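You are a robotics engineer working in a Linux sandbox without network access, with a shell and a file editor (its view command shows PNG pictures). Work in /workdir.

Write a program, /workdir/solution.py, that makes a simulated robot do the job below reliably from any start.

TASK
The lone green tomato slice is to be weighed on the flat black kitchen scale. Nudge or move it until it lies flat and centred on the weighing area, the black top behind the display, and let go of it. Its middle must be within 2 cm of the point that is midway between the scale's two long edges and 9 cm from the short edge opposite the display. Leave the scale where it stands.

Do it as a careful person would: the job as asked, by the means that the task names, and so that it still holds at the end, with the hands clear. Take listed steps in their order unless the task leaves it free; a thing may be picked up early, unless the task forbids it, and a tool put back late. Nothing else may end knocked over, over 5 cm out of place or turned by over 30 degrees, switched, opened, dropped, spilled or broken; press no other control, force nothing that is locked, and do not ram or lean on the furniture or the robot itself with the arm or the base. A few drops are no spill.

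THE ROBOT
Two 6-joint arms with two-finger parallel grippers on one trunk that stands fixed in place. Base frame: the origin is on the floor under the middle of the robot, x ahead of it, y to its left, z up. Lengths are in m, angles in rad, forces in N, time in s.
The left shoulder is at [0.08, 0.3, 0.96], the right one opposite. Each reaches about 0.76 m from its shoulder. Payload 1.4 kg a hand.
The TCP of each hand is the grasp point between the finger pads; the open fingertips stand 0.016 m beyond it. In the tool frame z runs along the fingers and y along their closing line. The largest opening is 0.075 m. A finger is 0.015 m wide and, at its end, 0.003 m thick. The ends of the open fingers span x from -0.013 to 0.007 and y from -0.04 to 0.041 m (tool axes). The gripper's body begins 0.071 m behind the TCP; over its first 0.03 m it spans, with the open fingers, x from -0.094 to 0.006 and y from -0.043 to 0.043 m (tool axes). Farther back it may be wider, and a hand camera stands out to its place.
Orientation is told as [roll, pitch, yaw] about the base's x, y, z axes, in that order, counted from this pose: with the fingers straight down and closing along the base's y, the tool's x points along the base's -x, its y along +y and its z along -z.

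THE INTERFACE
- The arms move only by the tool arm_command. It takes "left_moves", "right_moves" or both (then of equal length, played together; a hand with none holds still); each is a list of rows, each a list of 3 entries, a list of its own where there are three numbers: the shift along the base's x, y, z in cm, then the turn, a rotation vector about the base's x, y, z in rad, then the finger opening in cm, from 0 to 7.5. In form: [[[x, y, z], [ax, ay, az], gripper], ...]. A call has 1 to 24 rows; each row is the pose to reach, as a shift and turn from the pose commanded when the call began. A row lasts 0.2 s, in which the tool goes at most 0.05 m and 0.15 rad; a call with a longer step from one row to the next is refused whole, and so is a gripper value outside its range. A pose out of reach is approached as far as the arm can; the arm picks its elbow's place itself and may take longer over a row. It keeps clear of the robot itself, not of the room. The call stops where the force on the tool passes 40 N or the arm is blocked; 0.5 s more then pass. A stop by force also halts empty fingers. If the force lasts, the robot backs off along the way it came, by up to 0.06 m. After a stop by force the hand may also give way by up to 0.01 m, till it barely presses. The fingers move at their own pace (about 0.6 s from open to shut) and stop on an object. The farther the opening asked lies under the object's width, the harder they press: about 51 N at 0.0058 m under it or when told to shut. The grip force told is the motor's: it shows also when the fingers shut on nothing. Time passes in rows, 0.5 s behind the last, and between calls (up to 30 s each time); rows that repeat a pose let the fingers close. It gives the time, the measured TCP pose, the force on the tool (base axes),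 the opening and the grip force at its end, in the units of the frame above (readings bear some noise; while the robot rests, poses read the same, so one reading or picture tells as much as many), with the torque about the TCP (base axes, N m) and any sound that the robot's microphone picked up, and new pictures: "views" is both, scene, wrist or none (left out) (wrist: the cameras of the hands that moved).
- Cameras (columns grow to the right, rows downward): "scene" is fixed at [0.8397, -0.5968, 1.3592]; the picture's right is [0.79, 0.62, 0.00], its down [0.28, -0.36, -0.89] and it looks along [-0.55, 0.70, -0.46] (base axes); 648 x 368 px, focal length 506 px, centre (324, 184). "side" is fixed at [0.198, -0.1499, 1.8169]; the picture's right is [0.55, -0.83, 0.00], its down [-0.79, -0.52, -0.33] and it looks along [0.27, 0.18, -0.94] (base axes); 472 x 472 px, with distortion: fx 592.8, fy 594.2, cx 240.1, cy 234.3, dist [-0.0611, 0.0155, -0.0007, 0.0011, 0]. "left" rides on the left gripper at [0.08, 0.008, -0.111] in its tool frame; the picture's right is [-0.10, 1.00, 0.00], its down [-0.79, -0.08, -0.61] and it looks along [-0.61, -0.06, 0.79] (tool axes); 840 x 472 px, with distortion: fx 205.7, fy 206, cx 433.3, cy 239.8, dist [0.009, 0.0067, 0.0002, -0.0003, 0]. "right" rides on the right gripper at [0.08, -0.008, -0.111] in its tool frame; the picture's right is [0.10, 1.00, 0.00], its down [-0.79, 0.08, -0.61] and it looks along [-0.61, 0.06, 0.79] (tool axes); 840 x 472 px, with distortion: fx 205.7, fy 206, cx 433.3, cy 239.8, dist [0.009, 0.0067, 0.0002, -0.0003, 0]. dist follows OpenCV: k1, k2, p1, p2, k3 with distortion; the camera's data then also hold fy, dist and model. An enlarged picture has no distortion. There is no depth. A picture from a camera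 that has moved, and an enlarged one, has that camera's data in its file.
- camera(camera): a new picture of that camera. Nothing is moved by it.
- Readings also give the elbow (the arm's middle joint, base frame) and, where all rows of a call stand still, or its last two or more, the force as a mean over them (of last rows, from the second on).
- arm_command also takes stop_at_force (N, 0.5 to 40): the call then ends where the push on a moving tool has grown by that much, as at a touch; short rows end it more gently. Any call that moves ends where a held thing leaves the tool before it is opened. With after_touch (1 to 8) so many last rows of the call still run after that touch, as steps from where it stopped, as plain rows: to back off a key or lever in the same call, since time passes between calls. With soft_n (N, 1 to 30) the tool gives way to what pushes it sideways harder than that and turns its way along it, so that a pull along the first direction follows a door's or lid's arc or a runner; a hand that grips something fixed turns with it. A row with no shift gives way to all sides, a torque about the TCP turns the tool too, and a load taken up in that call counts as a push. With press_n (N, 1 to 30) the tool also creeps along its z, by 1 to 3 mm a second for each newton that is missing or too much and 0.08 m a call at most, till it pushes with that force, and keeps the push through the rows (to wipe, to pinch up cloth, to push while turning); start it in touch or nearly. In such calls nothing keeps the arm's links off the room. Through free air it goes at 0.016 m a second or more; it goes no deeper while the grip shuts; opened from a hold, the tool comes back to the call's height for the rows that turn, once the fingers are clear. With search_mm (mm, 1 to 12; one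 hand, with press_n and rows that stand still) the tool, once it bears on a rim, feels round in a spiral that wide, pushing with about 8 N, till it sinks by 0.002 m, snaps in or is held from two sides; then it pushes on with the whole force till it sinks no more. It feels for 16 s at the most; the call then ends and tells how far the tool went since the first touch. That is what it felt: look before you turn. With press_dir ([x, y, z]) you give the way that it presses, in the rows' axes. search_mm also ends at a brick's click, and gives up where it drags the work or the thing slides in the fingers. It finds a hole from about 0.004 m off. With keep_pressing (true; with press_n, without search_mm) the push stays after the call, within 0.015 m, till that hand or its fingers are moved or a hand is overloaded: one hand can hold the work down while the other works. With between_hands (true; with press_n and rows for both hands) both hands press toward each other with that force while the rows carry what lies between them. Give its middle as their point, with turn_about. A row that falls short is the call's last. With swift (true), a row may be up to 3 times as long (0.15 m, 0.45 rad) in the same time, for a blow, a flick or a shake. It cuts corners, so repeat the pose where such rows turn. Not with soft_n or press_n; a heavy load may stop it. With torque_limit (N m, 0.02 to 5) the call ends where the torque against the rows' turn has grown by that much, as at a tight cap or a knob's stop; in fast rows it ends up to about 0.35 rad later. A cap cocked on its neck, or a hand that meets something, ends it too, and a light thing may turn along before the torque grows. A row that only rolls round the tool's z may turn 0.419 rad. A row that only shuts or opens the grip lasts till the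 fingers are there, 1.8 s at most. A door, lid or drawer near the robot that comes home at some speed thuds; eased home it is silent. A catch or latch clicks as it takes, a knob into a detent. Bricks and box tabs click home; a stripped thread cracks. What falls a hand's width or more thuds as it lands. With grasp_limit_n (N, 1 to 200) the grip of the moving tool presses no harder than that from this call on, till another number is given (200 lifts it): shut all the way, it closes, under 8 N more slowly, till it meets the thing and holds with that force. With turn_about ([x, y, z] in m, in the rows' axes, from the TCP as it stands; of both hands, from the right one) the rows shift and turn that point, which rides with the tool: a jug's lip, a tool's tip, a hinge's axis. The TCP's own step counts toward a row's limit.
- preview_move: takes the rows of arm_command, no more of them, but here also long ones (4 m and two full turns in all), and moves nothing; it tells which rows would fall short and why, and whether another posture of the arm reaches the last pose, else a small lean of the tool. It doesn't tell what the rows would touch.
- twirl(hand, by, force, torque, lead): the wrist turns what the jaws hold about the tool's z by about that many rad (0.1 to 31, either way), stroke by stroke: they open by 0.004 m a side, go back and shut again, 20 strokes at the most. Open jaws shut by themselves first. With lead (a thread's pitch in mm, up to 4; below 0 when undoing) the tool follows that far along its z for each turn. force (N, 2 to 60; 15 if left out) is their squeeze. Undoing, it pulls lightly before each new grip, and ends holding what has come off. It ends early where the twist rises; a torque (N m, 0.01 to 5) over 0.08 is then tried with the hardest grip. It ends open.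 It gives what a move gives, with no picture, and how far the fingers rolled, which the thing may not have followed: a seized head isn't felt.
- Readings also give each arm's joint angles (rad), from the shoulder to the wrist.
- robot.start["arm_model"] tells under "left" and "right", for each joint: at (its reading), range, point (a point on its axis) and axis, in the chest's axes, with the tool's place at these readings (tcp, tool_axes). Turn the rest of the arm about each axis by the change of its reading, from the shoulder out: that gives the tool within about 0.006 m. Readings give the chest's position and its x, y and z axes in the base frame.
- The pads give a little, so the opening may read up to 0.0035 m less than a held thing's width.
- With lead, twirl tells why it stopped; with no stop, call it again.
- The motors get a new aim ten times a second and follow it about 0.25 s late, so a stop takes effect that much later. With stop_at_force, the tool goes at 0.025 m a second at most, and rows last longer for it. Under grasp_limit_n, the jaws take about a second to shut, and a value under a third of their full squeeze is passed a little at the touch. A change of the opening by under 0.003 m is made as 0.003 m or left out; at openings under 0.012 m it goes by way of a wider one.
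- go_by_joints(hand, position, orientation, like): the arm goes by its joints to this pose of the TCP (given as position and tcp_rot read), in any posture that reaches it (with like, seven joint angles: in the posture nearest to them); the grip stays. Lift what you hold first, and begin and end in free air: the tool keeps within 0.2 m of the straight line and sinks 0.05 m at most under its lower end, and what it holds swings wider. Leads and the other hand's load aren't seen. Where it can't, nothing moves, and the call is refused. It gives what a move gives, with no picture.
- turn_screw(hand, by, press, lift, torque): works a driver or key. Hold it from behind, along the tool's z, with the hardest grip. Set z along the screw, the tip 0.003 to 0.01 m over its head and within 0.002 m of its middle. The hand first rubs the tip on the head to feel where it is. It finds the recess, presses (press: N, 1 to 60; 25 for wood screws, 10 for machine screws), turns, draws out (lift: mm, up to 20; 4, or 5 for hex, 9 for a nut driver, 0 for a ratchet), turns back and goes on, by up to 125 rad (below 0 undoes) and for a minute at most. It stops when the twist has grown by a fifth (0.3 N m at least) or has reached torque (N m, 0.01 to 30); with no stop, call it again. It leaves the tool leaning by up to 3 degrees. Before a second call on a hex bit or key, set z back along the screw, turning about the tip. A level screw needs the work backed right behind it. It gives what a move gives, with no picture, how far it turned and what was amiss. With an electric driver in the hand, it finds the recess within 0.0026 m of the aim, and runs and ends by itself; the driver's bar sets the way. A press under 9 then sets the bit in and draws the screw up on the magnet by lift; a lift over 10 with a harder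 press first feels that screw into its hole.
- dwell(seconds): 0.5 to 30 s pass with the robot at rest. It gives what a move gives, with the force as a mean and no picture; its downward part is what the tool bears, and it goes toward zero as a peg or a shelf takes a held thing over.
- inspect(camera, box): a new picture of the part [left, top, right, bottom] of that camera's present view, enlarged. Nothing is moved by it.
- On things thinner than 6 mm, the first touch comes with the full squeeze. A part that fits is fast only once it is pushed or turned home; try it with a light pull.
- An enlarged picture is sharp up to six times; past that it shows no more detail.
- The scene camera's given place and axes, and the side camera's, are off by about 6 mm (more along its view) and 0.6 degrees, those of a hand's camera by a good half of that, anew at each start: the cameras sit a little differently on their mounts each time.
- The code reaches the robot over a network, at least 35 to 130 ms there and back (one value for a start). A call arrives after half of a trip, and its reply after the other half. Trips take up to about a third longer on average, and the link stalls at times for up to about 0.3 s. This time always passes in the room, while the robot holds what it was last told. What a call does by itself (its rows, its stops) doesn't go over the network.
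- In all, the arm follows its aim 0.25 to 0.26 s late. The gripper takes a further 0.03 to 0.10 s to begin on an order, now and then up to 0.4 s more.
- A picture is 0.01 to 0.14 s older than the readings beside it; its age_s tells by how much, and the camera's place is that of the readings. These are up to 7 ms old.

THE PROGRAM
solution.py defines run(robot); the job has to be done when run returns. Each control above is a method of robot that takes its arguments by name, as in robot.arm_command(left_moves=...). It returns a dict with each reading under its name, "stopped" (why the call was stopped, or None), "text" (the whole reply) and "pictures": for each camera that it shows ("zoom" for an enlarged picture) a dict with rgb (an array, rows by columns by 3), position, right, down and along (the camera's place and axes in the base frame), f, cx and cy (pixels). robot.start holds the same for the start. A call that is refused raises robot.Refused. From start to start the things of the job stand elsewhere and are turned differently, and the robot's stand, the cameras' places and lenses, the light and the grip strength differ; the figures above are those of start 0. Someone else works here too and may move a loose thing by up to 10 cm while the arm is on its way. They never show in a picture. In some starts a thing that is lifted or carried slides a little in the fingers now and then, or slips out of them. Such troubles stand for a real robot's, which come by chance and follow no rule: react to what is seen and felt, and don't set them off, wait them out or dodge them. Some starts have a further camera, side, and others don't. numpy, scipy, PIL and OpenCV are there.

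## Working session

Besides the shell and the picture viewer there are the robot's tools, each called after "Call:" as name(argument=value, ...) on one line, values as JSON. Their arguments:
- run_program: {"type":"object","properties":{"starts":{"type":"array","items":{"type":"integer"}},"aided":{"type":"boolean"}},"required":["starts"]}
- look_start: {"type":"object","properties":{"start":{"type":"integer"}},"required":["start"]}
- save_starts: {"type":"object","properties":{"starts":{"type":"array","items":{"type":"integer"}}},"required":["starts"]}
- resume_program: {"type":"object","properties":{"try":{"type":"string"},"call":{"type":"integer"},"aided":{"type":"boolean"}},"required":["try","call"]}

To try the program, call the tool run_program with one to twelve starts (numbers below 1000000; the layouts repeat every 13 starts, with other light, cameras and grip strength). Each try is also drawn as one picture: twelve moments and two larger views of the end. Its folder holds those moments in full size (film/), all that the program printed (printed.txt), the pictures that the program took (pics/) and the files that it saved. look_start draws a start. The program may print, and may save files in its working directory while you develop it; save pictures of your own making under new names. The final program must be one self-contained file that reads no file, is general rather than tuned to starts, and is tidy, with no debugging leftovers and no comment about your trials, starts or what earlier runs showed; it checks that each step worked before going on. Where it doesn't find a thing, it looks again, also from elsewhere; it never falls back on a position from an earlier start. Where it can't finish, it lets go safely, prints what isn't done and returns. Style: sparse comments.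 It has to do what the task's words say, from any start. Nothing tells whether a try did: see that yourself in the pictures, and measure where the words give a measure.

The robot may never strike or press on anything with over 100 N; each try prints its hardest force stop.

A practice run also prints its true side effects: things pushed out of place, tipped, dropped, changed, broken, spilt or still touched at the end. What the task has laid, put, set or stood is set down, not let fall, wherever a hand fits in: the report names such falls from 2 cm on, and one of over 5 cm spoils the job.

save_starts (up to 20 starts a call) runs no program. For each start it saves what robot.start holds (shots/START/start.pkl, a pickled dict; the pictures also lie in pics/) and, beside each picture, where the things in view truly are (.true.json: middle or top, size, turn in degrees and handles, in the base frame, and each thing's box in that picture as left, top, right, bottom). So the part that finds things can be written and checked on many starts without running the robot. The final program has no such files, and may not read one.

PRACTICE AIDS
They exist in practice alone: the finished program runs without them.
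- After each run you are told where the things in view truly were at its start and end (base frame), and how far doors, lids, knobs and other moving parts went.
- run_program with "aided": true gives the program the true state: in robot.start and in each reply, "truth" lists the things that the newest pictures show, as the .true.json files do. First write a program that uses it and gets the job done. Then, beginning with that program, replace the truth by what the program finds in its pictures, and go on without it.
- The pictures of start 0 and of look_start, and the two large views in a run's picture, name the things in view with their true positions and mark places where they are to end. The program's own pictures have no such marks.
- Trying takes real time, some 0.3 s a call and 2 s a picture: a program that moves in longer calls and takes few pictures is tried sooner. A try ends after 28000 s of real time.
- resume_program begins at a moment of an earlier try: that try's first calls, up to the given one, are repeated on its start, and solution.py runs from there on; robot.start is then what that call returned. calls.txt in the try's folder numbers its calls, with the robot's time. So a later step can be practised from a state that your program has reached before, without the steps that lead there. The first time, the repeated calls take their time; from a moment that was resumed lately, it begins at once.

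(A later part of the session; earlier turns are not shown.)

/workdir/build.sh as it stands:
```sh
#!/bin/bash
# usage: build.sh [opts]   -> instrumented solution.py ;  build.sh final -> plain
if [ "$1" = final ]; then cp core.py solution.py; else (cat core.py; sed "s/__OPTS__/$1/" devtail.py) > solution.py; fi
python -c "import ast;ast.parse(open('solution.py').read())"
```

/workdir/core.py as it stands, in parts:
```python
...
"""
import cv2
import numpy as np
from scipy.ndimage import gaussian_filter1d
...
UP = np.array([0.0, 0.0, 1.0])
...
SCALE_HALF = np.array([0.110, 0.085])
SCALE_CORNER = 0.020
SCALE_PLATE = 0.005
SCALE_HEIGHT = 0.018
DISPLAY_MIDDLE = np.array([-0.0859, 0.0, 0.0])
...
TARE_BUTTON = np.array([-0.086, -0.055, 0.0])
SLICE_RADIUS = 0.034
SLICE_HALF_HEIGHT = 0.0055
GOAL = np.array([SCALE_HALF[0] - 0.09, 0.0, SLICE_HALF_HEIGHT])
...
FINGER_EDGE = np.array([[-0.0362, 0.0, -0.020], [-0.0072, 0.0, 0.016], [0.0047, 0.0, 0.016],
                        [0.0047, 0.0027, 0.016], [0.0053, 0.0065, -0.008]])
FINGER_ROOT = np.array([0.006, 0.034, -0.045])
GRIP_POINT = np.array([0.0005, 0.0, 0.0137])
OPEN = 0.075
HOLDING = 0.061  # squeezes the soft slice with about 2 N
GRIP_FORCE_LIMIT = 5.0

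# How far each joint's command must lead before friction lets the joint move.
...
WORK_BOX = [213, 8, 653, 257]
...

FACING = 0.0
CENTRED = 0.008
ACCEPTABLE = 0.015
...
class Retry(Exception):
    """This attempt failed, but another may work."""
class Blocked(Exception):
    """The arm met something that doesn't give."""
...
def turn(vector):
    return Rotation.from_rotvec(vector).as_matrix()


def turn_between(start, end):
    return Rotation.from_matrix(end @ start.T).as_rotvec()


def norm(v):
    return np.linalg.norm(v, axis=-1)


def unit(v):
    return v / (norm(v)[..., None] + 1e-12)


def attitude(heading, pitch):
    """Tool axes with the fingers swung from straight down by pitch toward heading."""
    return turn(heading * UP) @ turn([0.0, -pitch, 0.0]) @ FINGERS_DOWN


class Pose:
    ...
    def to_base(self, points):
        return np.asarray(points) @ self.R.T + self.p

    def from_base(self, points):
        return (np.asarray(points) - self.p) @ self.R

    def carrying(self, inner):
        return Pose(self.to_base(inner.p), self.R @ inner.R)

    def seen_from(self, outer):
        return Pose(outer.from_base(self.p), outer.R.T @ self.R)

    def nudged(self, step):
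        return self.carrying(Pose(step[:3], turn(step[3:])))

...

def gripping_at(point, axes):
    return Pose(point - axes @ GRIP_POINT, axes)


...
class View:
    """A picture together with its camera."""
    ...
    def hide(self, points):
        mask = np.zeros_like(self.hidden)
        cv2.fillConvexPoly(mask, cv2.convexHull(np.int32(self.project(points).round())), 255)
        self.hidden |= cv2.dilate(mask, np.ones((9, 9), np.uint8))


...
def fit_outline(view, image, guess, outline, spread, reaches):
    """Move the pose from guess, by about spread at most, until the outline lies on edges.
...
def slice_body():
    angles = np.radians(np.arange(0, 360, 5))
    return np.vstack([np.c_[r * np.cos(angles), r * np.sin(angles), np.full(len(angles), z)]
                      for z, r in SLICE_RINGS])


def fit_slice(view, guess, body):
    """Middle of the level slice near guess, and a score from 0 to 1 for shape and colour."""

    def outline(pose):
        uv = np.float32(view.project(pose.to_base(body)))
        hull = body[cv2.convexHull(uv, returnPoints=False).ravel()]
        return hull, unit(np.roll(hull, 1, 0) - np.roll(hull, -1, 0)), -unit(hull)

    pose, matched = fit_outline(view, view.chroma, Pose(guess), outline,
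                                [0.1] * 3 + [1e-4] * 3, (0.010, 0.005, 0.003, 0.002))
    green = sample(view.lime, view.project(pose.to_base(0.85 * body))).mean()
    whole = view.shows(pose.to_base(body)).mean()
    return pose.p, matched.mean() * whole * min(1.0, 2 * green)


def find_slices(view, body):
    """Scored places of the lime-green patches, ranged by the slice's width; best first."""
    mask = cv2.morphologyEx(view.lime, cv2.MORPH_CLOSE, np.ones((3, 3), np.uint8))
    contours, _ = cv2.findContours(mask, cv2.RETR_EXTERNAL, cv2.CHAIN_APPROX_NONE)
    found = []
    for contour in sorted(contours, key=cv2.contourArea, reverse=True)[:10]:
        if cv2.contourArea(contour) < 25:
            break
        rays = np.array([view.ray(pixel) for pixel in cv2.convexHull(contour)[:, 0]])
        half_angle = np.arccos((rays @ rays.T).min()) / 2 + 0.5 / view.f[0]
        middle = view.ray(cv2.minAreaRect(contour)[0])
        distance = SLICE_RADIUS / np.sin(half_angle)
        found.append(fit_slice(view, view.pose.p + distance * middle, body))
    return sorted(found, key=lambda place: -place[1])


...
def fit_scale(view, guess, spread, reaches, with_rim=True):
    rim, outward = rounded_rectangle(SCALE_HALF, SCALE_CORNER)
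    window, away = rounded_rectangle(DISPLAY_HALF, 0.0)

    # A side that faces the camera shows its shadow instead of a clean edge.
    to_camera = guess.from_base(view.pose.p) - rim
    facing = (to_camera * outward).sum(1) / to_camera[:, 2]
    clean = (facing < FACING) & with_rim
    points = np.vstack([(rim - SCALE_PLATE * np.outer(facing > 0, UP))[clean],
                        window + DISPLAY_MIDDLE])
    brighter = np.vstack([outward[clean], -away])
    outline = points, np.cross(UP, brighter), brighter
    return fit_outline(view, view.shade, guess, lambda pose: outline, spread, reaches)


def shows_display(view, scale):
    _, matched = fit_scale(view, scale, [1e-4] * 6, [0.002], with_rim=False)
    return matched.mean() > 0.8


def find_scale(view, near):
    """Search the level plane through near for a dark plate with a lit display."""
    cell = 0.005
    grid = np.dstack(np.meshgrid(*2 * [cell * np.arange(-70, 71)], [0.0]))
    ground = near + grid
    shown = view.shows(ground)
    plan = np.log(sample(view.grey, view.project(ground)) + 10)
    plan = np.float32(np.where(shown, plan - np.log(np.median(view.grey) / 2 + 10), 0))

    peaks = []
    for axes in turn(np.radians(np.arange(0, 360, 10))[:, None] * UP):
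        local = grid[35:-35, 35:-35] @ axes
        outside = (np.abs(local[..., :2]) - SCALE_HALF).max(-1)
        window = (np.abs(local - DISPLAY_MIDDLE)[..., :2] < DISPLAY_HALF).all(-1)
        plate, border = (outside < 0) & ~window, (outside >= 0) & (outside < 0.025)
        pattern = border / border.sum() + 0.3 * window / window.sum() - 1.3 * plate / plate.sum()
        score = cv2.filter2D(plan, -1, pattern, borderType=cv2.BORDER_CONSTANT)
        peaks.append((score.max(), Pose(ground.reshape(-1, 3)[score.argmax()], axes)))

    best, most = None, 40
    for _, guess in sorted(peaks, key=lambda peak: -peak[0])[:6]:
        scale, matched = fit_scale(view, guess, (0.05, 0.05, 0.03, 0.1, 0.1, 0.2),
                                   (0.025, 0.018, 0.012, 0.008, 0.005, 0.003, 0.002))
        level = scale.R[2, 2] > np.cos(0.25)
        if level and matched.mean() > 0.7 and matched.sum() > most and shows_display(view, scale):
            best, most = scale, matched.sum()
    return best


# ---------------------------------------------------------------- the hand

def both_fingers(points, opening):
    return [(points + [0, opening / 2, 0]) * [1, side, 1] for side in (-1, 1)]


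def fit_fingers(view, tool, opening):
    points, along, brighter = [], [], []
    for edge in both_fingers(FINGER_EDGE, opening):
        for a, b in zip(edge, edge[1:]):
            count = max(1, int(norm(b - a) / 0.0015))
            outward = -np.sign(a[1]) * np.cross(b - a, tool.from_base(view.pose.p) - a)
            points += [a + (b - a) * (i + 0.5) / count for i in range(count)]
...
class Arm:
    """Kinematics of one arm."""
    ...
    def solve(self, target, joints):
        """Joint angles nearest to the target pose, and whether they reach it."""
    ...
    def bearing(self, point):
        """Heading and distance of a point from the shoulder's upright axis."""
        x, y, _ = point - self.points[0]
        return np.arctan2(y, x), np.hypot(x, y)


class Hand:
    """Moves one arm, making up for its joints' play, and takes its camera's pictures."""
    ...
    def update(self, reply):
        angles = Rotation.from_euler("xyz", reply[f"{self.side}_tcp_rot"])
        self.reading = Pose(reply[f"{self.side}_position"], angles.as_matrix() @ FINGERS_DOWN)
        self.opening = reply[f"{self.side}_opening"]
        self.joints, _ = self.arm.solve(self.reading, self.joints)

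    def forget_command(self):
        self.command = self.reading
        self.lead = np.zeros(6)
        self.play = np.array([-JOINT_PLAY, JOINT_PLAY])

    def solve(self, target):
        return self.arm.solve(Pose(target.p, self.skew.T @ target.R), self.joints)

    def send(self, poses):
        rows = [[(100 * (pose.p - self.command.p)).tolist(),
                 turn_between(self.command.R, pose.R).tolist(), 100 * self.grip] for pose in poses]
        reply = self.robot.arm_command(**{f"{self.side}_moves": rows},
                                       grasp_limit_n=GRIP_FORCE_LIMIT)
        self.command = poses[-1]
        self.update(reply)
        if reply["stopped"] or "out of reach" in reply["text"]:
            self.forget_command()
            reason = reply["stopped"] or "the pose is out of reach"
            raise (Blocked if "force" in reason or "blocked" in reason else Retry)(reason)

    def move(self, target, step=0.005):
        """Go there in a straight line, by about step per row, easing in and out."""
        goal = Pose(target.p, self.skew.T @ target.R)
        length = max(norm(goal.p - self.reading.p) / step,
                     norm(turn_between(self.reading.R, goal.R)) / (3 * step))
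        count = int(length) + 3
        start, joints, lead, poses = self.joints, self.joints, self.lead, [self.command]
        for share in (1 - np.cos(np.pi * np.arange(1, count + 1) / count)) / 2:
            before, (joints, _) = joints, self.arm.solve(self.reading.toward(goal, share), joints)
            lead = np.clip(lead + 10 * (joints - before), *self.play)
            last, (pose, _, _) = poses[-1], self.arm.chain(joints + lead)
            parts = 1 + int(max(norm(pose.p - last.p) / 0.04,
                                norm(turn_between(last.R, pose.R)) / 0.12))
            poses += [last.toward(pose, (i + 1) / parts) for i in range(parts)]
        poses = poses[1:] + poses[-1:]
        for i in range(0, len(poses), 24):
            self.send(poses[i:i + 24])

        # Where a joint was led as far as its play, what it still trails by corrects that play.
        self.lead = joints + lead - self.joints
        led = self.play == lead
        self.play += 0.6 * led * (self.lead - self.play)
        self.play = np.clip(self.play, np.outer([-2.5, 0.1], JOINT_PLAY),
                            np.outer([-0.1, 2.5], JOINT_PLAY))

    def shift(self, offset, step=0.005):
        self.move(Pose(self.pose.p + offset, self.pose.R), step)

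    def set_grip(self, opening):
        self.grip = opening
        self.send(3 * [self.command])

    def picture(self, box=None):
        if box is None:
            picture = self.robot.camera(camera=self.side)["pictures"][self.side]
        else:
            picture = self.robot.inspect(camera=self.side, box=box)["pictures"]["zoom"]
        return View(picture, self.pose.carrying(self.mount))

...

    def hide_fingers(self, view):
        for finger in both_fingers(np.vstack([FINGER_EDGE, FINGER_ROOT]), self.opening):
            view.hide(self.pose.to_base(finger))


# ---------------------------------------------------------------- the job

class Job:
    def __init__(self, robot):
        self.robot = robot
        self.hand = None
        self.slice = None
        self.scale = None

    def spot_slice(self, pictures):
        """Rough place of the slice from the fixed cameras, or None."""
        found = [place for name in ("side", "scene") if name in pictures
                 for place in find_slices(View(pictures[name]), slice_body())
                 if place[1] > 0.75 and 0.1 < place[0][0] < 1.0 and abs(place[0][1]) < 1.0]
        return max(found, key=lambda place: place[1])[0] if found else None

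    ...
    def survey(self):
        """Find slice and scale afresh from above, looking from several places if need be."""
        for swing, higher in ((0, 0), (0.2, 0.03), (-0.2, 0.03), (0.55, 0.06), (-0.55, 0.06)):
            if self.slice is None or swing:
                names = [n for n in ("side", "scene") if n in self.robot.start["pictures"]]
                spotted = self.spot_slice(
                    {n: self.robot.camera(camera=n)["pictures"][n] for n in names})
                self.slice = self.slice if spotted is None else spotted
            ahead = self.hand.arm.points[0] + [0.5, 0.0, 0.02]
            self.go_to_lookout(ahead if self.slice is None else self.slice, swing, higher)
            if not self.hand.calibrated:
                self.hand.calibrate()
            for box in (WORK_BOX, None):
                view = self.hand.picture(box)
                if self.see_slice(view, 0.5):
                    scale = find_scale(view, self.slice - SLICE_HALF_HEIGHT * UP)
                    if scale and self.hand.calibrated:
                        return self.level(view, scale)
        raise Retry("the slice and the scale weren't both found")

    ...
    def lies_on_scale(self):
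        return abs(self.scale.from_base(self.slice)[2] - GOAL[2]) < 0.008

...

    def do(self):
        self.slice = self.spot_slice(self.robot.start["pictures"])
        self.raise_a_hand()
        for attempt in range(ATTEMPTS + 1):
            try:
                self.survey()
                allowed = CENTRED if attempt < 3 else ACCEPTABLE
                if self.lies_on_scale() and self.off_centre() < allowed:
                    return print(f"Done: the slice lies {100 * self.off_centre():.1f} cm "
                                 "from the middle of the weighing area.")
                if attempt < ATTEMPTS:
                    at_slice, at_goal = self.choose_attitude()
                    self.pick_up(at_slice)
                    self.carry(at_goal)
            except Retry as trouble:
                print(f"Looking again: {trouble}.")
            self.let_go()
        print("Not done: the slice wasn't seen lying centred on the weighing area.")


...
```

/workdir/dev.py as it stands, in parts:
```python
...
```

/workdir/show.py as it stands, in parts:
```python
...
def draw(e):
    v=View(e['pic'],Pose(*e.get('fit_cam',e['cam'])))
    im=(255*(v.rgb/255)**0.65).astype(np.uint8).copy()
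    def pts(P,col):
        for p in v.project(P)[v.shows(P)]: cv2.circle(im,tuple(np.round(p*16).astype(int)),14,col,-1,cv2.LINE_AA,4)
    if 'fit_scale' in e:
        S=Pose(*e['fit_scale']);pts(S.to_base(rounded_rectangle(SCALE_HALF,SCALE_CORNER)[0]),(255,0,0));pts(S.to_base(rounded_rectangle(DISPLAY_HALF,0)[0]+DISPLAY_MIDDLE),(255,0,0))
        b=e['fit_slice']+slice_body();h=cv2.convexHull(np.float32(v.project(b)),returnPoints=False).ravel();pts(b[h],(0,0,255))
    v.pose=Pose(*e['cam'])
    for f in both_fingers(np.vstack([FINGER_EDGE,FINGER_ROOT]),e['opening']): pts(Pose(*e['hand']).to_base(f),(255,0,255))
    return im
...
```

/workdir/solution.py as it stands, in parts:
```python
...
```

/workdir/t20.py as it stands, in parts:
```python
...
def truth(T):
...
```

View /workdir/tmp/m1.png

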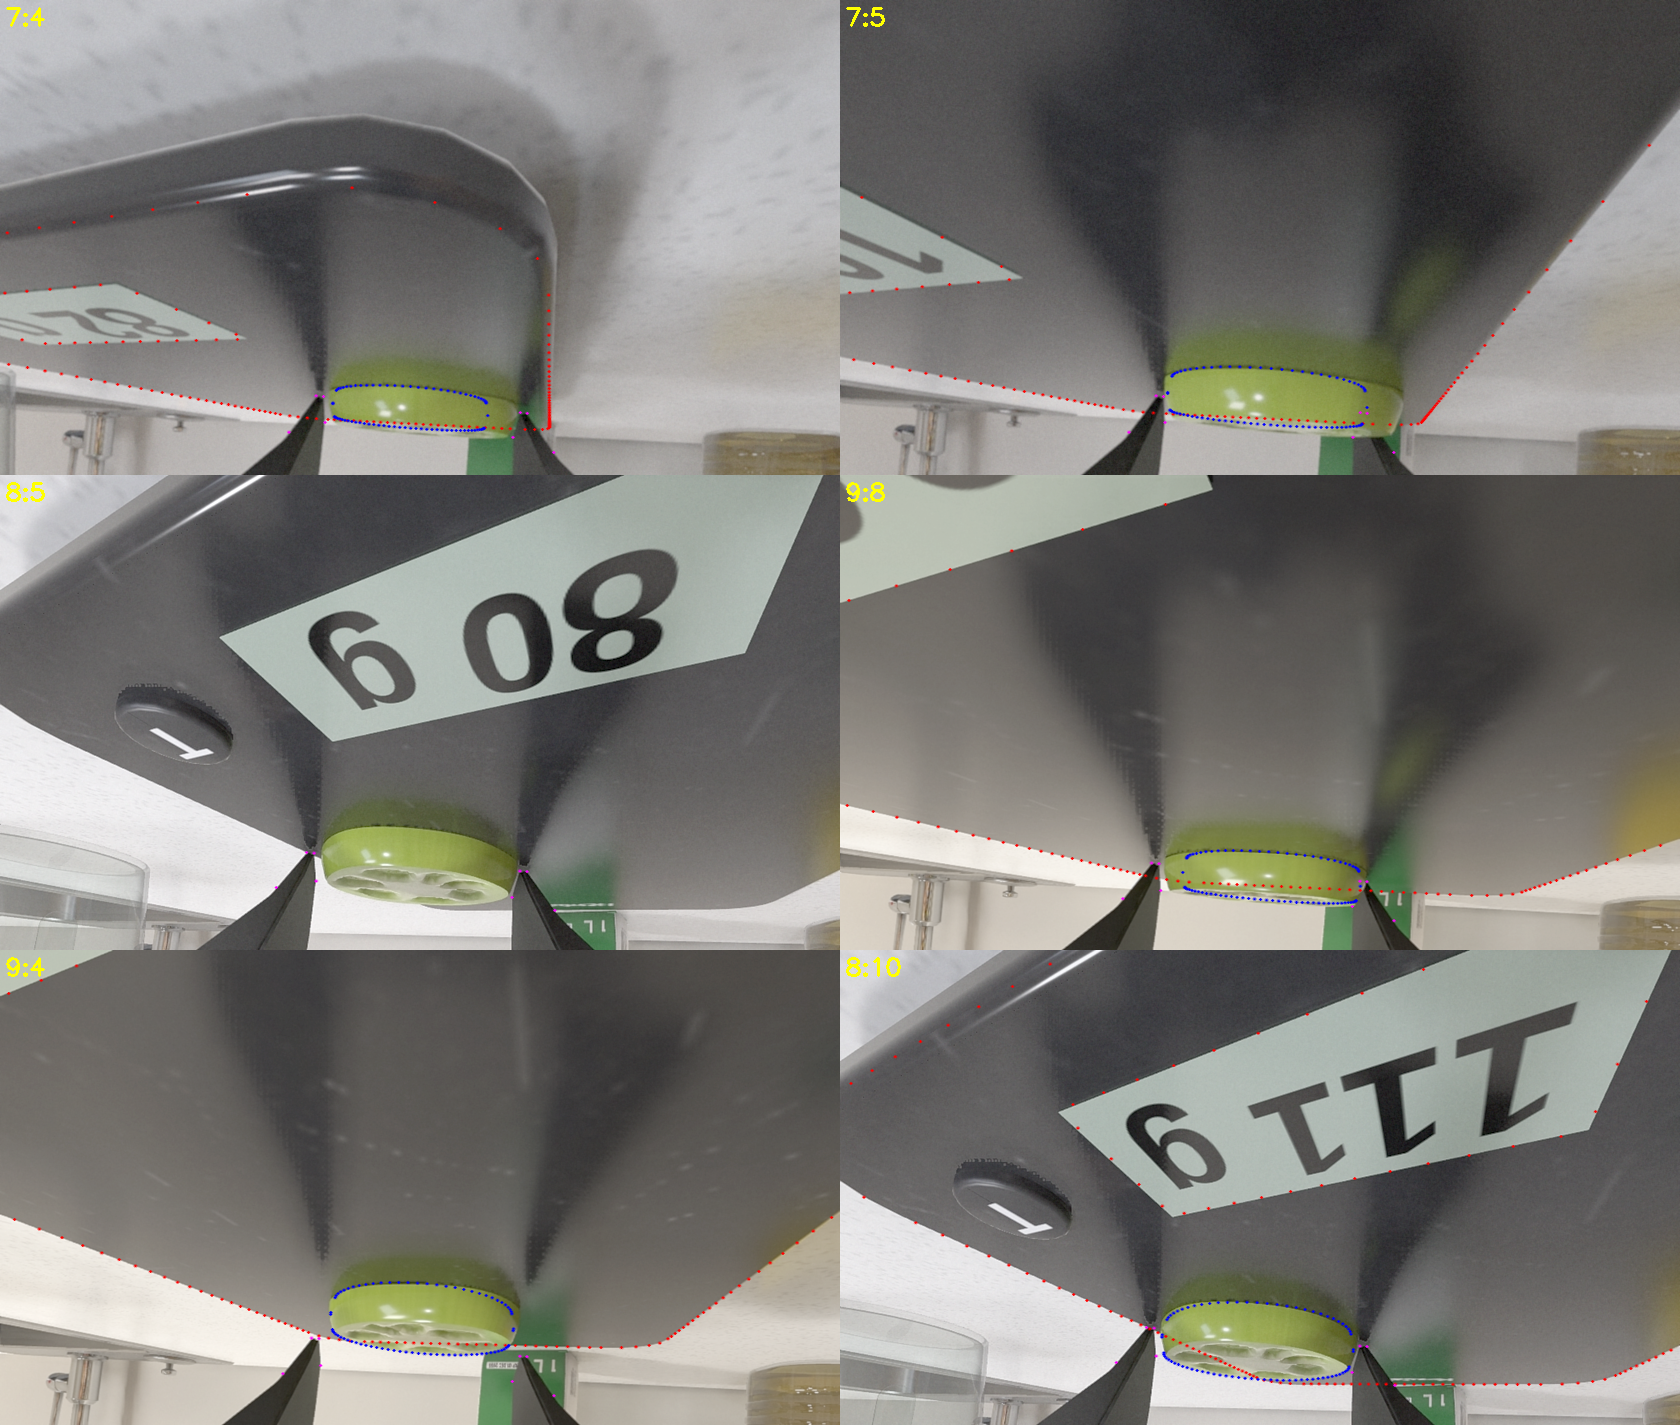

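```bash
cd /workdir && cat > t22.py <<'E'
from t20 import *
import json
for i in range(13):
    s=pickle.load(open(f'shots/{i}/start.pkl','rb'))
    T=json.load(open(glob.glob(f'shots/{i}/pics/*scene*.true.json')[0]));T=T if isinstance(T,list) else T['things']
    S,sl=truth(T);g=S.to_base(GOAL)
    print(i,'slice',sl*1e3,'in scale',S.from_base(sl)[:2]*1e3,'yaw',np.degrees(np.arctan2(S.R[1,0],S.R[0,0])).round(),[(side,[round(Arm(s,side).bearing(p)[1],3) for p in(sl,g)]) for side in('right','left')], s['chest position'])
A=Arm(s,'right');print(A.limits,A.points)
for m in (0.06,0.03,0.0):
  A=Arm(s,'right');A.limits=A.limits+[[m-0.06],[0.06-m]]
  for h in (0,0.025,0.06):
    row=[]
    for r in np.arange(0.44,0.72,0.02):
        for pitch in range(0,80):
            p=A.points[0]+[r,0,0];p[2]=0.9335+h
            if A.solve(gripping_at(p,attitude(0,np.radians(pitch))),A.rest)[1]: break
        row.append(pitch)
    print(m,h,row)
print(np.arange(0.44,0.72,0.02)*100)
E
python t22.py
```

```text
0 slice [566.  -1. 933.] in scale [29.7 29.7] yaw 45.0 [('right', [np.float64(0.588), np.float64(0.586)]), ('left', [np.float64(0.589), np.float64(0.615)])] [0.0002, 0.0, 0.9598]
1 slice [ 552. -119.  935.] in scale [-55.9 -44.5] yaw 45.0 [('right', [np.float64(0.524), np.float64(0.579)]), ('left', [np.float64(0.647), np.float64(0.613)])] [-0.0002, 0.0002, 0.96]
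2 slice [ 431. -434.  933.] in scale [-19.  47.] yaw 0.0 [('right', [np.float64(0.395), np.float64(0.449)]), ('left', [np.float64(0.822), np.float64(0.882)])] [-0.0003, -0.0001, 0.96]
3 slice [ 565. -105.  933.] in scale [  5.7 -41. ] yaw 45.0 [('right', [np.float64(0.541), np.float64(0.54)]), ('left', [np.float64(0.647), np.float64(0.609)])] [-0.0001, 0.0, 0.9602]
4 slice [ 556. -116.  933.] in scale [ 52.3 -45.3] yaw 45.0 [('right', [np.float64(0.529), np.float64(0.482)]), ('left', [np.float64(0.647), np.float64(0.6)])] [0.0001, -0.0001, 0.9599]
5 slice [580.  21. 933.] in scale [ 55.2 -26.9] yaw 45.0 [('right', [np.float64(0.611), np.float64(0.571)]), ('left', [np.float64(0.59), np.float64(0.555)])] [-0.0001, 0.0001, 0.96]
6 slice [500.  35. 933.] in scale [55.2 50.9] yaw 45.0 [('right', [np.float64(0.553), np.float64(0.528)]), ('left', [np.float64(0.514), np.float64(0.557)])] [-0.0, 0.0001, 0.9598]
7 slice [609. -73. 933.] in scale [ 8.5 39.6] yaw 45.0 [('right', [np.float64(0.594), np.float64(0.621)]), ('left', [np.float64(0.664), np.float64(0.705)])] [-0.0001, 0.0002, 0.96]
8 slice [ 626. -104.  933.] in scale [ -0.7 -46. ] yaw 45.0 [('right', [np.float64(0.599), np.float64(0.6)]), ('left', [np.float64(0.695), np.float64(0.654)])] [0.0001, -0.0001, 0.96]
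9 slice [646. -61. 933.] in scale [43.8 -7.1] yaw 45.0 [('right', [np.float64(0.633), np.float64(0.608)]), ('left', [np.float64(0.688), np.float64(0.676)])] [0.0002, -0.0, 0.96]
10 slice [531.  69. 933.] in scale [54.4 20.5] yaw 45.0 [('right', [np.float64(0.598), np.float64(0.567)]), ('left', [np.float64(0.525), np.float64(0.534)])] [-0.0, 0.0003, 0.96]
11 slice [ 472. -129.  933.] in scale [-32.5   5.7] yaw 45.0 [('right', [np.float64(0.446), np.float64(0.497)]), ('left', [np.float64(0.595), np.float64(0.602)])] [-0.0, 0.0, 0.9601]
12 slice [492.   5. 933.] in scale [-18.4  50.9] yaw 45.0 [('right', [np.float64(0.529), np.float64(0.577)]), ('left', [np.float64(0.523), np.float64(0.581)])] [0.0, -0.0001, 0.9599]
[[-2.5 -1.5  0.1 -1.5  0.1 -2. ]
 [ 3.   2.   3.   1.5  3.   2. ]] [[ 0.1 -0.3  0.9]
 [ 0.1 -0.3  1. ]
 [ 0.2 -0.3  1.2]
 [ 0.4 -0.3  1.1]
 [ 0.5 -0.3  1.1]
 [ 0.4 -0.3  1. ]]
0.06 0 [5, 8, 11, 15, 18, 23, 27, 31, 35, 39, 43, 47, 52, 56]
0.06 0.025 [8, 11, 14, 18, 21, 25, 29, 33, 37, 41, 45, 49, 54, 58]
0.06 0.06 [13, 16, 19, 22, 25, 29, 33, 37, 41, 45, 49, 53, 57, 62]
0.03 0 [4, 7, 11, 15, 18, 23, 27, 31, 35, 39, 43, 47, 52, 56]
0.03 0.025 [8, 11, 14, 17, 21, 25, 29, 33, 37, 41, 45, 49, 54, 58]
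0.03 0.06 [13, 15, 18, 22, 25, 29, 33, 37, 41, 45, 49, 53, 57, 62]
0.0 0 [4, 7, 11, 14, 18, 23, 27, 31, 35, 39, 43, 47, 52, 56]
0.0 0.025 [7, 10, 14, 17, 21, 25, 29, 33, 37, 41, 45, 49, 54, 58]
0.0 0.06 [12, 15, 18, 22, 25, 29, 33, 37, 41, 45, 49, 53, 57, 62]
[44. 46. 48. 50. 52. 54. 56. 58. 60. 62. 64. 66. 68. 70.]
```

```bash
cd /workdir && python - <<'E'
s=open('core.py').read()
def rep(a,b,cnt=1):
    global s
    assert s.count(a)>=1,a
    s=s.replace(a,b)
def between(a,b,new):
    global s
    i=s.index(a);j=s.index(b,i);s=s[:i]+new+s[j:]
rep("SCALE_PLATE = 0.005\n","")
rep("FACING = 0.0\n","")
rep("GRIP_FORCE_LIMIT = 5.0\n","")
rep('''def gripping_at(point, axes):
    return Pose(point - axes @ GRIP_POINT, axes)
''','''def ahead_of(axes):
    """The level direction in which a hand with these axes points."""
    return unit(np.cross(axes[:, 1], UP))


def way_out(axes):
    """Up and back between the fingers, a way that stays within the wrist's range."""
    return UP - 0.5 * ahead_of(axes)


def gripping_at(point, axes):
    return Pose(point - axes @ GRIP_POINT, axes)
''')
rep("def fit_slice(view, guess, body):","def fit_slice(view, guess, body, spread=0.1):")
rep("[0.1] * 3 + [1e-4] * 3","[spread] * 3 + [1e-4] * 3")
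rep('''def find_slices(view, body):''','''def find_slices(view):''')
rep("view.pose.p + distance * middle, body))","view.pose.p + distance * middle, slice_body()))")
between("    # A side that faces the camera","def shows_display",'''    # A side that faces the camera shows its shadow instead of a clean edge.
    clean = with_rim & (((guess.from_base(view.pose.p) - rim) * outward).sum(1) < 0)
    brighter = np.vstack([outward[clean], -away])
    outline = np.vstack([rim[clean], window + DISPLAY_MIDDLE]), np.cross(UP, brighter), brighter
    return fit_outline(view, view.shade, guess, lambda pose: outline, spread, reaches)


''')
rep("return matched.mean() > 0.8","return matched.mean() > 0.65")
between("    best, most = None, 40","# ---------------------------------------------------------------- the hand",'''    best, most = None, 40
    for _, scale in sorted(peaks, key=lambda peak: -peak[0])[:6]:
        for yaw in (0.0, np.pi):
            scale, matched = fit_scale(view, scale.nudged([0, 0, 0, 0, 0, yaw]),
                                       (0.05, 0.05, 0.03, 0.1, 0.1, 0.2),
                                       (0.025, 0.018, 0.012, 0.008, 0.005, 0.003, 0.002))
            fits = scale.R[2, 2] > np.cos(0.25) and matched.mean() > 0.7
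            if fits and matched.sum() > most and shows_display(view, scale):
                best, most = scale, matched.sum()
    return best


def over_scale(point, margin=0.0):
    return (np.abs(point[:2]) < SCALE_HALF + margin).all()


def resting_height(point):
    """Height in the scale's frame of a slice's middle when it lies below this point."""
    return GOAL[2] - (0.0 if over_scale(point) else SCALE_HEIGHT)


''')
between("    def send(self, poses):","    def move(self",'''    def send(self, poses):
        """Play these rows, and tell whether all of them ran."""
        rows = [[(100 * (pose.p - self.command.p)).tolist(),
                 turn_between(self.command.R, pose.R).tolist(), 100 * self.grip] for pose in poses]
        reply = self.robot.arm_command(**{f"{self.side}_moves": rows})
        self.command = poses[-1]
        self.update(reply)
        stop = reply["stopped"] or ""
        if stop or "out of reach" in reply["text"]:
            self.forget_command()
            if "force" in stop or "blocked" in stop:
                raise Blocked(stop)
            return False
        return True

''')
rep('''            self.send(poses[i:i + 24])
''','''            if not self.send(poses[i:i + 24]):
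                return
''')
rep('''        self.grip = opening
        self.send(3 * [self.command])
''','''        """A grip this light can be taken for a lost hold, which ends the call early."""
        self.grip = opening
        for _ in range(3):
            self.send(3 * [self.command])
''')
rep("        self.scale = None\n","        self.scale = None\n        self.held = None\n")
rep("find_slices(View(pictures[name]), slice_body())","find_slices(View(pictures[name]))")
between("            for box in (WORK_BOX, None):","    def do(self):",'''            if self.hand.calibrated and any(map(self.recognise, (WORK_BOX, None))):
                return
        raise Retry("the slice and the scale weren't both found")

    def recognise(self, box):
        """Search one picture of the hand's camera for the scale and the slice lying flat."""
        view = self.hand.picture(box)
        for place, score in find_slices(view):
            if score < 0.4 or norm(place - view.pose.p) > 0.6:
                continue
            scale = find_scale(self.masked(view, place), place - SLICE_HALF_HEIGHT * UP)
            if scale is None:
                continue
            self.level(view, scale)
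            place, score = fit_slice(view, self.scale.to_base(scale.from_base(place)), slice_body())

            # From afar, the surface under the slice gives its range better than its width does.
            eye, seen = self.scale.from_base([view.pose.p, place])
            sight = (seen - eye) / (seen - eye)[2]
            height = resting_height(seen + (GOAL[2] - seen[2]) * sight)
            if score > 0.5 and abs(height - seen[2]) < 0.015:
                self.slice = self.scale.to_base(seen + (height - seen[2]) * sight)
                return True
        return False

    def masked(self, view, place):
        """The view with the fingers and a slice at this place left out."""
        view = copy(view)
        view.hide(place + 1.1 * slice_body())
        for finger in both_fingers(np.vstack([FINGER_EDGE, FINGER_ROOT]), self.hand.opening):
            view.hide(self.hand.pose.to_base(finger))
        return view

    def level(self, view, scale):
        """The scale is level, so any tilt that it seems to have is the hand's."""
        scale = scale.seen_from(view.pose)
        self.hand.skew = turn(np.cross(view.pose.R @ scale.R[:, 2], UP)) @ self.hand.skew
        view.pose = self.hand.pose.carrying(self.hand.mount)
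        self.scale = view.pose.carrying(scale)

    def slice_shape(self):
        """The slice's body, squashed as far as the fingers are shut on it."""
        body, across = slice_body(), self.hand.pose.R[:, 1]
        squash = max(0.0, 1 - self.hand.opening / (2 * SLICE_RADIUS))
        return body - squash * np.outer(body @ across, across)

    def gap_under(self, place):
        local = self.scale.from_base(place)
        return local[2] - resting_height(local)

    def look(self):
        """Follow scale and slice from close by."""
        view = self.hand.picture(WORK_BOX)
        if self.held is not None:
            self.slice = self.hand.pose.to_base(self.held)
        scale, matched = fit_scale(self.masked(view, self.slice), self.scale,
                                   (0.01, 0.01, 0.01, 0.03, 0.03, 0.03),
                                   (0.016, 0.010, 0.006, 0.003, 0.002))
        if matched.mean() < 0.5:
            raise Retry("the scale is no longer where it was")
        lying = self.scale.from_base(self.slice)
        self.level(view, scale)

        if self.held is None:
            self.slice, score = fit_slice(view, self.scale.to_base(lying), slice_body(), 0.002)
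        else:
            carried = self.hand.pose.to_base(self.held)
            fallen = carried - self.gap_under(carried) * UP
            self.slice, score = max(fit_slice(view, carried, self.slice_shape(), 0.002),
                                    fit_slice(view, fallen, slice_body(), 0.002),
                                    key=lambda fit: fit[1])
            if score > 0.5:
                self.held = self.hand.pose.from_base(self.slice)
        if score <= 0.5:
            raise Retry("the slice is no longer where it was")

    def off_centre(self):
        return norm(self.scale.from_base(self.slice) - GOAL)

    def choose_attitude(self):
        """The steepest reachable hand whose fingers clear the tare button and the scale's rim."""
        heading, _ = self.hand.arm.bearing(self.slice)
        goal = self.scale.to_base(GOAL)
        to_goal = turn((self.hand.arm.bearing(goal)[0] - heading) * UP)
        on_scale = over_scale(self.scale.from_base(self.slice))
        margin = 0.012 * UP + 0.008 * turn(heading * UP)[:, 0]
        for swing in np.radians([0, 15, -15, 30, -30, 45, -45]):
            across = turn((heading + swing) * UP)[:, 1]
            tips = self.scale.from_base(self.slice + np.outer([-0.039, 0.039], across))
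            if norm((tips - TARE_BUTTON)[:, :2]).min() < 0.021:
                continue
            if not on_scale and any(over_scale(tip, 0.008) for tip in tips):
                continue
            for pitch in np.radians(np.arange(30, 52)):
                axes = attitude(heading + swing, pitch)
                if all(self.hand.solve(gripping_at(point + margin, R))[1]
                       for point, R in ((self.slice, axes), (goal, to_goal @ axes))):
                    return axes, to_goal @ axes
        raise Retry("no clear way to take the slice is within reach")

    def steer(self, aim, tolerance, step=0.005):
        """Move and look until the hand is at aim(), within tolerance ahead, across and up."""
        for _ in range(6):
            self.hand.move(aim(), step)
            self.look()
            pose, target = self.hand.pose, aim()
            miss = pose.to_base(GRIP_POINT) - target.to_base(GRIP_POINT)
            miss = np.array([ahead_of(target.R), target.R[:, 1], UP]) @ miss
            if (np.abs(miss) < tolerance).all() and abs(pose.R[2, 1]) < 0.025:
                return
            step = min(step, 0.005)
        raise Retry("the hand doesn't settle where it should")

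    def pick_up(self, axes):
        def over_slice(height):
            return lambda: gripping_at(self.slice + height * way_out(axes), axes)

        self.steer(over_slice(0.06), (0.02, 0.02, 0.02), 0.012)
        self.steer(over_slice(0.024), (0.006, 0.0015, 0.009))
        self.steer(over_slice(0.001), (0.004, 0.004, 0.003), 0.004)
        self.hand.set_grip(HOLDING)
        self.held = self.hand.pose.from_base(self.slice)
        if self.hand.opening > 2 * SLICE_RADIUS:
            raise Retry("the fingers didn't close on the slice")
        self.look()

    def carry(self, axes):
        gripped = self.held

        def slice_to(place, R):
            def aim():
                if norm(self.held - gripped) > 0.008:
                    raise Retry("the slice has slipped")
                return Pose(self.scale.to_base(place) - R @ self.held, R)
            return aim

        lifted = np.append(self.scale.from_base(self.slice)[:2], GOAL[2] + 0.011)
        self.steer(slice_to(lifted, self.hand.pose.R), (0.01, 0.01, 0.006), 0.004)
        self.steer(slice_to(GOAL + 0.010 * UP, axes), (0.004, 0.003, 0.007), 0.007)
        self.steer(slice_to(GOAL, axes), (0.006, 0.006, 0.003), 0.004)

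    def let_go(self):
        """Set down whatever is still held, open the fingers and draw them away."""
        if self.held is not None:
            gap = self.gap_under(self.hand.pose.to_base(self.held))
            self.held = None
            if gap > 0.004:
                self.hand.shift(-gap * UP)
        if self.hand.grip < OPEN:
            self.hand.set_grip(OPEN)
        if self.scale and self.scale.from_base(self.hand.pose.p)[2] < 0.06:
            self.hand.shift(0.05 * way_out(self.hand.pose.R), 0.007)

''')
rep("if self.lies_on_scale() and self.off_centre() < allowed:","if self.off_centre() < allowed:")
between("\n    def hide_fingers(self, view):","\n\n# ---------------------------------------------------------------- the job","")
rep("        self.hidden |= cv2.dilate(mask, np.ones((9, 9), np.uint8))","        self.hidden = self.hidden | cv2.dilate(mask, np.ones((9, 9), np.uint8))")
rep('"""\nimport cv2','"""\nfrom copy import copy\n\nimport cv2')
open('core.py','w').write(s)
E
cat > devtail.py <<'E'


# ======== development instrumentation
import pickle, os, sys, traceback, builtins
np.set_printoptions(linewidth=200, suppress=True, precision=1)
LOG = []
OPTS = dict(__OPTS__)
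DBG = []
def dbg(*a): DBG.append(' '.join(str(x) for x in a))
def print(*a): builtins.print(*a); dbg('##', *a)
_run, _move, _look, _rec, _pic, _grip, _fs, _fsc = run, Hand.move, Job.look, Job.recognise, Hand.picture, Hand.set_grip, fit_slice, fit_scale
LAST = {}
class Spy:
    def __init__(s, r):
        s.r = r; s.Refused = r.Refused; s.start = dict(r.start); s.truth = None
        s.start['pictures'] = {k: v for k, v in r.start['pictures'].items() if k not in OPTS.get('blind', ())}
    def __getattr__(s, n):
        def f(**k):
            rep = getattr(s.r, n)(**k); s.last = rep
            if rep.get('truth'): s.truth = rep['truth']
            if rep.get('stopped'): dbg('   STOP', rep['stopped'][:90])
            if 'out of reach' in rep['text']: dbg('   REACH', [l for l in rep['text'].split('\n') if 'reach' in l or 'commanded' in l])
            if 'sound' in rep['text'] or 'heard' in rep['text']: dbg('   SOUND', [l for l in rep['text'].split('\n') if 'sound' in l or 'heard' in l])
            return rep
        return f
def fit_slice(*a):
    r = _fs(*a); LAST.setdefault('s', []).append(round(float(r[1]), 2)); return r
def fit_scale(*a, **k):
    r = _fsc(*a, **k); LAST['m'] = f'{r[1].sum()}/{len(r[1])}'; return r
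def move(s, target, step=0.005):
    p0 = s.pose; q0 = s.joints
    try: _move(s, target, step)
    finally:
        dbg('  move', (target.p - p0.p) * 1e3, 'err', (s.pose.p - target.p) * 1e3, np.degrees(turn_between(target.R, s.pose.R)), 'dq', (s.joints - q0) * 1e3, 'lead', s.lead * 1e3, 't', s.robot.last.get('t'))
def pic(s, box=None):
    r = _pic(s, box); LAST.clear(); LAST['view'] = r
    p = list(s.robot.last['pictures'].values())[0]
    J = JOB[0]
    LOG.append(dict(pic=p, cam=(r.pose.p, r.pose.R), hand=(s.pose.p, s.pose.R), opening=s.opening, box=box, truth=s.robot.truth,
                    scale=J.scale and (J.scale.p, J.scale.R), slice=J.slice, held=J.held))
    return r
def report(s, tag, sk):
    if s.scale is None: return dbg(' ' + tag, 'nothing')
    view = LAST['view']
    h = s.hand.pose; a = h.R[:, 1]; F = np.array([np.cross(a, UP), a, UP])
    t = ''
    if s.robot.truth:
        T = {x['name']: x for x in s.robot.truth}
        if 'kitchen scale' in T and 'green tomato slice' in T:
            sc = T['kitchen scale']; S = Pose(np.array(sc['centre']) + 0.009 * UP, turn(np.radians(sc['yaw'] + 90) * UP))
            t = f"TRUE {S.from_base(T['green tomato slice']['centre']) * 1e3} tilt {T['green tomato slice']['tilt']}"
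    LOG[-1].update(fit_scale=(s.scale.p, s.scale.R), fit_slice=s.slice, fit_cam=(view.pose.p, view.pose.R), body=s.slice_shape())
    dbg(f' {tag}{len(LOG) - 1} g-s', F @ (h.to_base(GRIP_POINT) - s.slice) * 1e3, 'roll %.1f pitch %.1f' % (np.degrees(h.R[2, 1]), np.degrees(np.arccos(-h.R[2, 2]))),
          'dskew', np.degrees(turn_between(sk, s.hand.skew))[:2], 'sl', s.scale.from_base(s.slice) * 1e3, t, LAST.get('s', [])[-2:], LAST.get('m'))
def look(s):
    sk = s.hand.skew
    try: _look(s)
    finally: report(s, 'look', sk)
def rec(s, box):
    sk = s.hand.skew; r = _rec(s, box); report(s, 'far' if r else 'FARFAIL', sk); return r
def grip(s, o):
    _grip(s, o); dbg(' grip', o, s.opening, s.robot.last[s.side + '_gripper_force'])
JOB = []
_init = Job.__init__
def init(s, r): _init(s, r); JOB.append(s)
Hand.move, Job.look, Job.recognise, Hand.picture, Hand.set_grip, Job.__init__ = move, look, rec, pic, grip, init
#HOOK
def run(robot):
    try: _run(Spy(robot))
    except Exception: traceback.print_exc(file=sys.stdout)
    pickle.dump(LOG, open('log.pkl', 'wb'))
    open('debug.txt', 'w').write('\n'.join(DBG) + '\n')
E
cat > rep.py <<'E'
import sys,glob,re
for d in sorted(glob.glob(f'runs/{sys.argv[1]}_start*'),key=lambda d:int(d.split('start')[1])):
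    L=open(d+'/debug.txt').read().split('\n')
    looks=[l for l in L if l.startswith((' look',' far'))]
    print(d,len(looks),'looks',[l.strip()[:50] for l in L if not l.startswith((' look','  move',' far',' grip 0.075')) and l.strip()])
E
sed -i "s/b=e\['fit_slice'\]+slice_body()/b=e['fit_slice']+e.get('body',slice_body())/" show.py
./build.sh && python -m pyflakes core.py; wc -l core.py
```

```text
743 core.py
python3.13: No module named pyflakes
```

Call:
run_program(starts=[0,5,7,9], aided=true)

```text
start 0: the program ran to its end; ended at 194 s after 133 calls; force stops 0; side effects: none; picture: runs/016_start0/film.png
truly, at the start (base frame, m): green tomato slice middle [0.566, -0.001, 0.933], turned 173.0 degrees; kitchen scale pan top [0.579, -0.03, 0.928], turned -45.0 degrees; kitchen scale tare button middle [0.544, -0.143, 0.929], slid to -0.0 (shut 0.0, open 0.002); sunflower oil bottle middle [0.636, 0.255, 1.046], turned -45.0 degrees; kitchen scale middle [0.566, -0.043, 0.919], turned -45.0 degrees; lid middle [0.636, 0.255, 1.177], turned -45.0 degrees; measuring jug middle [0.779, -0.256, 0.982], turned -15.0 degrees; cupboard door middle [0.489, -0.165, 0.515], turned to 0.0 degrees (shut 0.0, open 94.0); buttermilk carton middle [0.771, 0.106, 1.026], turned -35.0 degrees
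truly, at the end (base frame, m): green tomato slice middle [0.572, -0.032, 0.933], turned 173.0 degrees; kitchen scale pan top [0.579, -0.03, 0.928], turned -45.0 degrees; kitchen scale tare button middle [0.544, -0.143, 0.929], slid to -0.0 (shut 0.0, open 0.002); kitchen scale middle [0.566, -0.043, 0.919], turned -45.0 degrees; sunflower oil bottle middle [0.636, 0.255, 1.046], turned -45.0 degrees; lid middle [0.636, 0.255, 1.177], turned -45.0 degrees; measuring jug middle [0.779, -0.256, 0.982], turned -15.0 degrees; lid middle [0.771, 0.106, 1.141], turned -35.0 degrees; buttermilk carton middle [0.771, 0.106, 1.026], turned -35.0 degrees
truly, parts that move: kitchen scale tare button slides from 0 (shut) to 2 (open) mm: -0 at the start, -0 to -0 on the way, -0 at the end; cupboard door turns from 0 (shut) to 94 (open) degrees: 0 at the start, 0 to 0 on the way, 0 at the end
Looking again: the slice has slipped.
Looking again: the slice has slipped.
Looking again: the slice has slipped.
Looking again: the slice has slipped.
Looking again: the slice has slipped.
Looking again: the slice has slipped.
Done: the slice lies 0.8 cm from the middle of the weighing area.

start 5: the program ran to its end; ended at 44 s after 31 calls; force stops 0; side effects: none; picture: runs/016_start5/film.png
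truly, at the start (base frame, m): green tomato slice middle [0.58, 0.021, 0.933], turned 1.0 degrees; kitchen scale pan top [0.535, 0.014, 0.928], turned -45.0 degrees; kitchen scale tare button middle [0.5, -0.098, 0.929], slid to -0.0 (shut 0.0, open 0.002); kitchen scale middle [0.522, 0.001, 0.919], turned -45.0 degrees; measuring jug middle [0.735, -0.211, 0.982], turned -15.0 degrees; sunflower oil bottle middle [0.707, 0.184, 1.046], turned -45.0 degrees; cupboard door middle [0.559, -0.236, 0.515], turned to 0.0 degrees (shut 0.0, open 94.0); lid middle [0.707, 0.184, 1.177], turned -45.0 degrees
truly, at the end (base frame, m): green tomato slice middle [0.537, 0.012, 0.933], turned -1.0 degrees; kitchen scale pan top [0.535, 0.014, 0.928], turned -45.0 degrees; kitchen scale tare button middle [0.5, -0.098, 0.929], slid to -0.0 (shut 0.0, open 0.002); kitchen scale middle [0.522, 0.001, 0.919], turned -45.0 degrees; sunflower oil bottle middle [0.707, 0.184, 1.046], turned -45.0 degrees; measuring jug middle [0.735, -0.211, 0.982], turned -15.0 degrees; lid middle [0.707, 0.184, 1.177], turned -45.0 degrees; cupboard door middle [0.559, -0.236, 0.515], turned to 0.0 degrees (shut 0.0, open 94.0)
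truly, parts that move: kitchen scale tare button slides from 0 (shut) to 2 (open) mm: -0 at the start, -0 to -0 on the way, -0 at the end; cupboard door turns from 0 (shut) to 94 (open) degrees: 0 at the start, 0 to 0 on the way, 0 at the end
Done: the slice lies 0.4 cm from the middle of the weighing area.

start 7: the program ran to its end; ended at 39 s after 27 calls; force stops 0; side effects: none; picture: runs/016_start7/film.png
truly, at the start (base frame, m): green tomato slice middle [0.609, -0.073, 0.933], turned -65.0 degrees; kitchen scale pan top [0.643, -0.095, 0.928], turned -45.0 degrees; kitchen scale tare button middle [0.609, -0.207, 0.929], slid to -0.0 (shut 0.0, open 0.002); sunflower oil bottle middle [0.636, 0.255, 1.046], turned -45.0 degrees; kitchen scale middle [0.631, -0.107, 0.919], turned -45.0 degrees; lid middle [0.636, 0.255, 1.177], turned -45.0 degrees; cupboard door middle [0.489, -0.165, 0.515], turned to 0.0 degrees (shut 0.0, open 94.0); buttermilk carton middle [0.771, 0.106, 1.026], turned -35.0 degrees
truly, at the end (base frame, m): green tomato slice middle [0.648, -0.093, 0.933], turned -67.0 degrees; kitchen scale pan top [0.643, -0.095, 0.928], turned -45.0 degrees; kitchen scale tare button middle [0.609, -0.207, 0.929], slid to -0.0 (shut 0.0, open 0.002); kitchen scale middle [0.631, -0.107, 0.919], turned -45.0 degrees; sunflower oil bottle middle [0.636, 0.255, 1.046], turned -45.0 degrees; lid middle [0.636, 0.255, 1.177], turned -45.0 degrees; lid middle [0.771, 0.106, 1.141], turned -35.0 degrees; buttermilk carton middle [0.771, 0.106, 1.026], turned -35.0 degrees; measuring jug middle [0.843, -0.319, 0.982], turned -15.0 degrees
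truly, parts that move: kitchen scale tare button slides from 0 (shut) to 2 (open) mm: -0 at the start, -0 to -0 on the way, -0 at the end; cupboard door turns from 0 (shut) to 94 (open) degrees: 0 at the start, 0 to 0 on the way, 0 at the end
Done: the slice lies 0.4 cm from the middle of the weighing area.

start 9: the program ran to its end; ended at 44 s after 33 calls; force stops 0; side effects: none; picture: runs/016_start9/film.png
truly, at the start (base frame, m): green tomato slice middle [0.646, -0.061, 0.933], turned -159.0 degrees; kitchen scale pan top [0.623, -0.074, 0.928], turned -45.0 degrees; kitchen scale tare button middle [0.588, -0.187, 0.929], slid to -0.0 (shut 0.0, open 0.002); sunflower oil bottle middle [0.636, 0.255, 1.046], turned -45.0 degrees; kitchen scale middle [0.61, -0.087, 0.919], turned -45.0 degrees; lid middle [0.636, 0.255, 1.177], turned -45.0 degrees; cupboard door middle [0.489, -0.165, 0.515], turned to 0.0 degrees (shut 0.0, open 94.0); measuring jug middle [0.822, -0.299, 0.982], turned -15.0 degrees; buttermilk carton middle [0.771, 0.106, 1.026], turned -35.0 degrees
truly, at the end (base frame, m): green tomato slice middle [0.623, -0.077, 0.933], turned -159.0 degrees; kitchen scale pan top [0.623, -0.074, 0.928], turned -45.0 degrees; kitchen scale tare button middle [0.588, -0.187, 0.929], slid to -0.0 (shut 0.0, open 0.002); kitchen scale middle [0.61, -0.087, 0.919], turned -45.0 degrees; sunflower oil bottle middle [0.636, 0.255, 1.046], turned -45.0 degrees; lid middle [0.636, 0.255, 1.177], turned -45.0 degrees; lid middle [0.771, 0.106, 1.141], turned -35.0 degrees; measuring jug middle [0.822, -0.299, 0.982], turned -15.0 degrees; buttermilk carton middle [0.771, 0.106, 1.026], turned -35.0 degrees
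truly, parts that move: kitchen scale tare button slides from 0 (shut) to 2 (open) mm: -0 at the start, -0 to -0 on the way, -0 at the end; cupboard door turns from 0 (shut) to 94 (open) degrees: 0 at the start, 0 to 0 on the way, 0 at the end
Done: the slice lies 0.3 cm from the middle of the weighing area.
```

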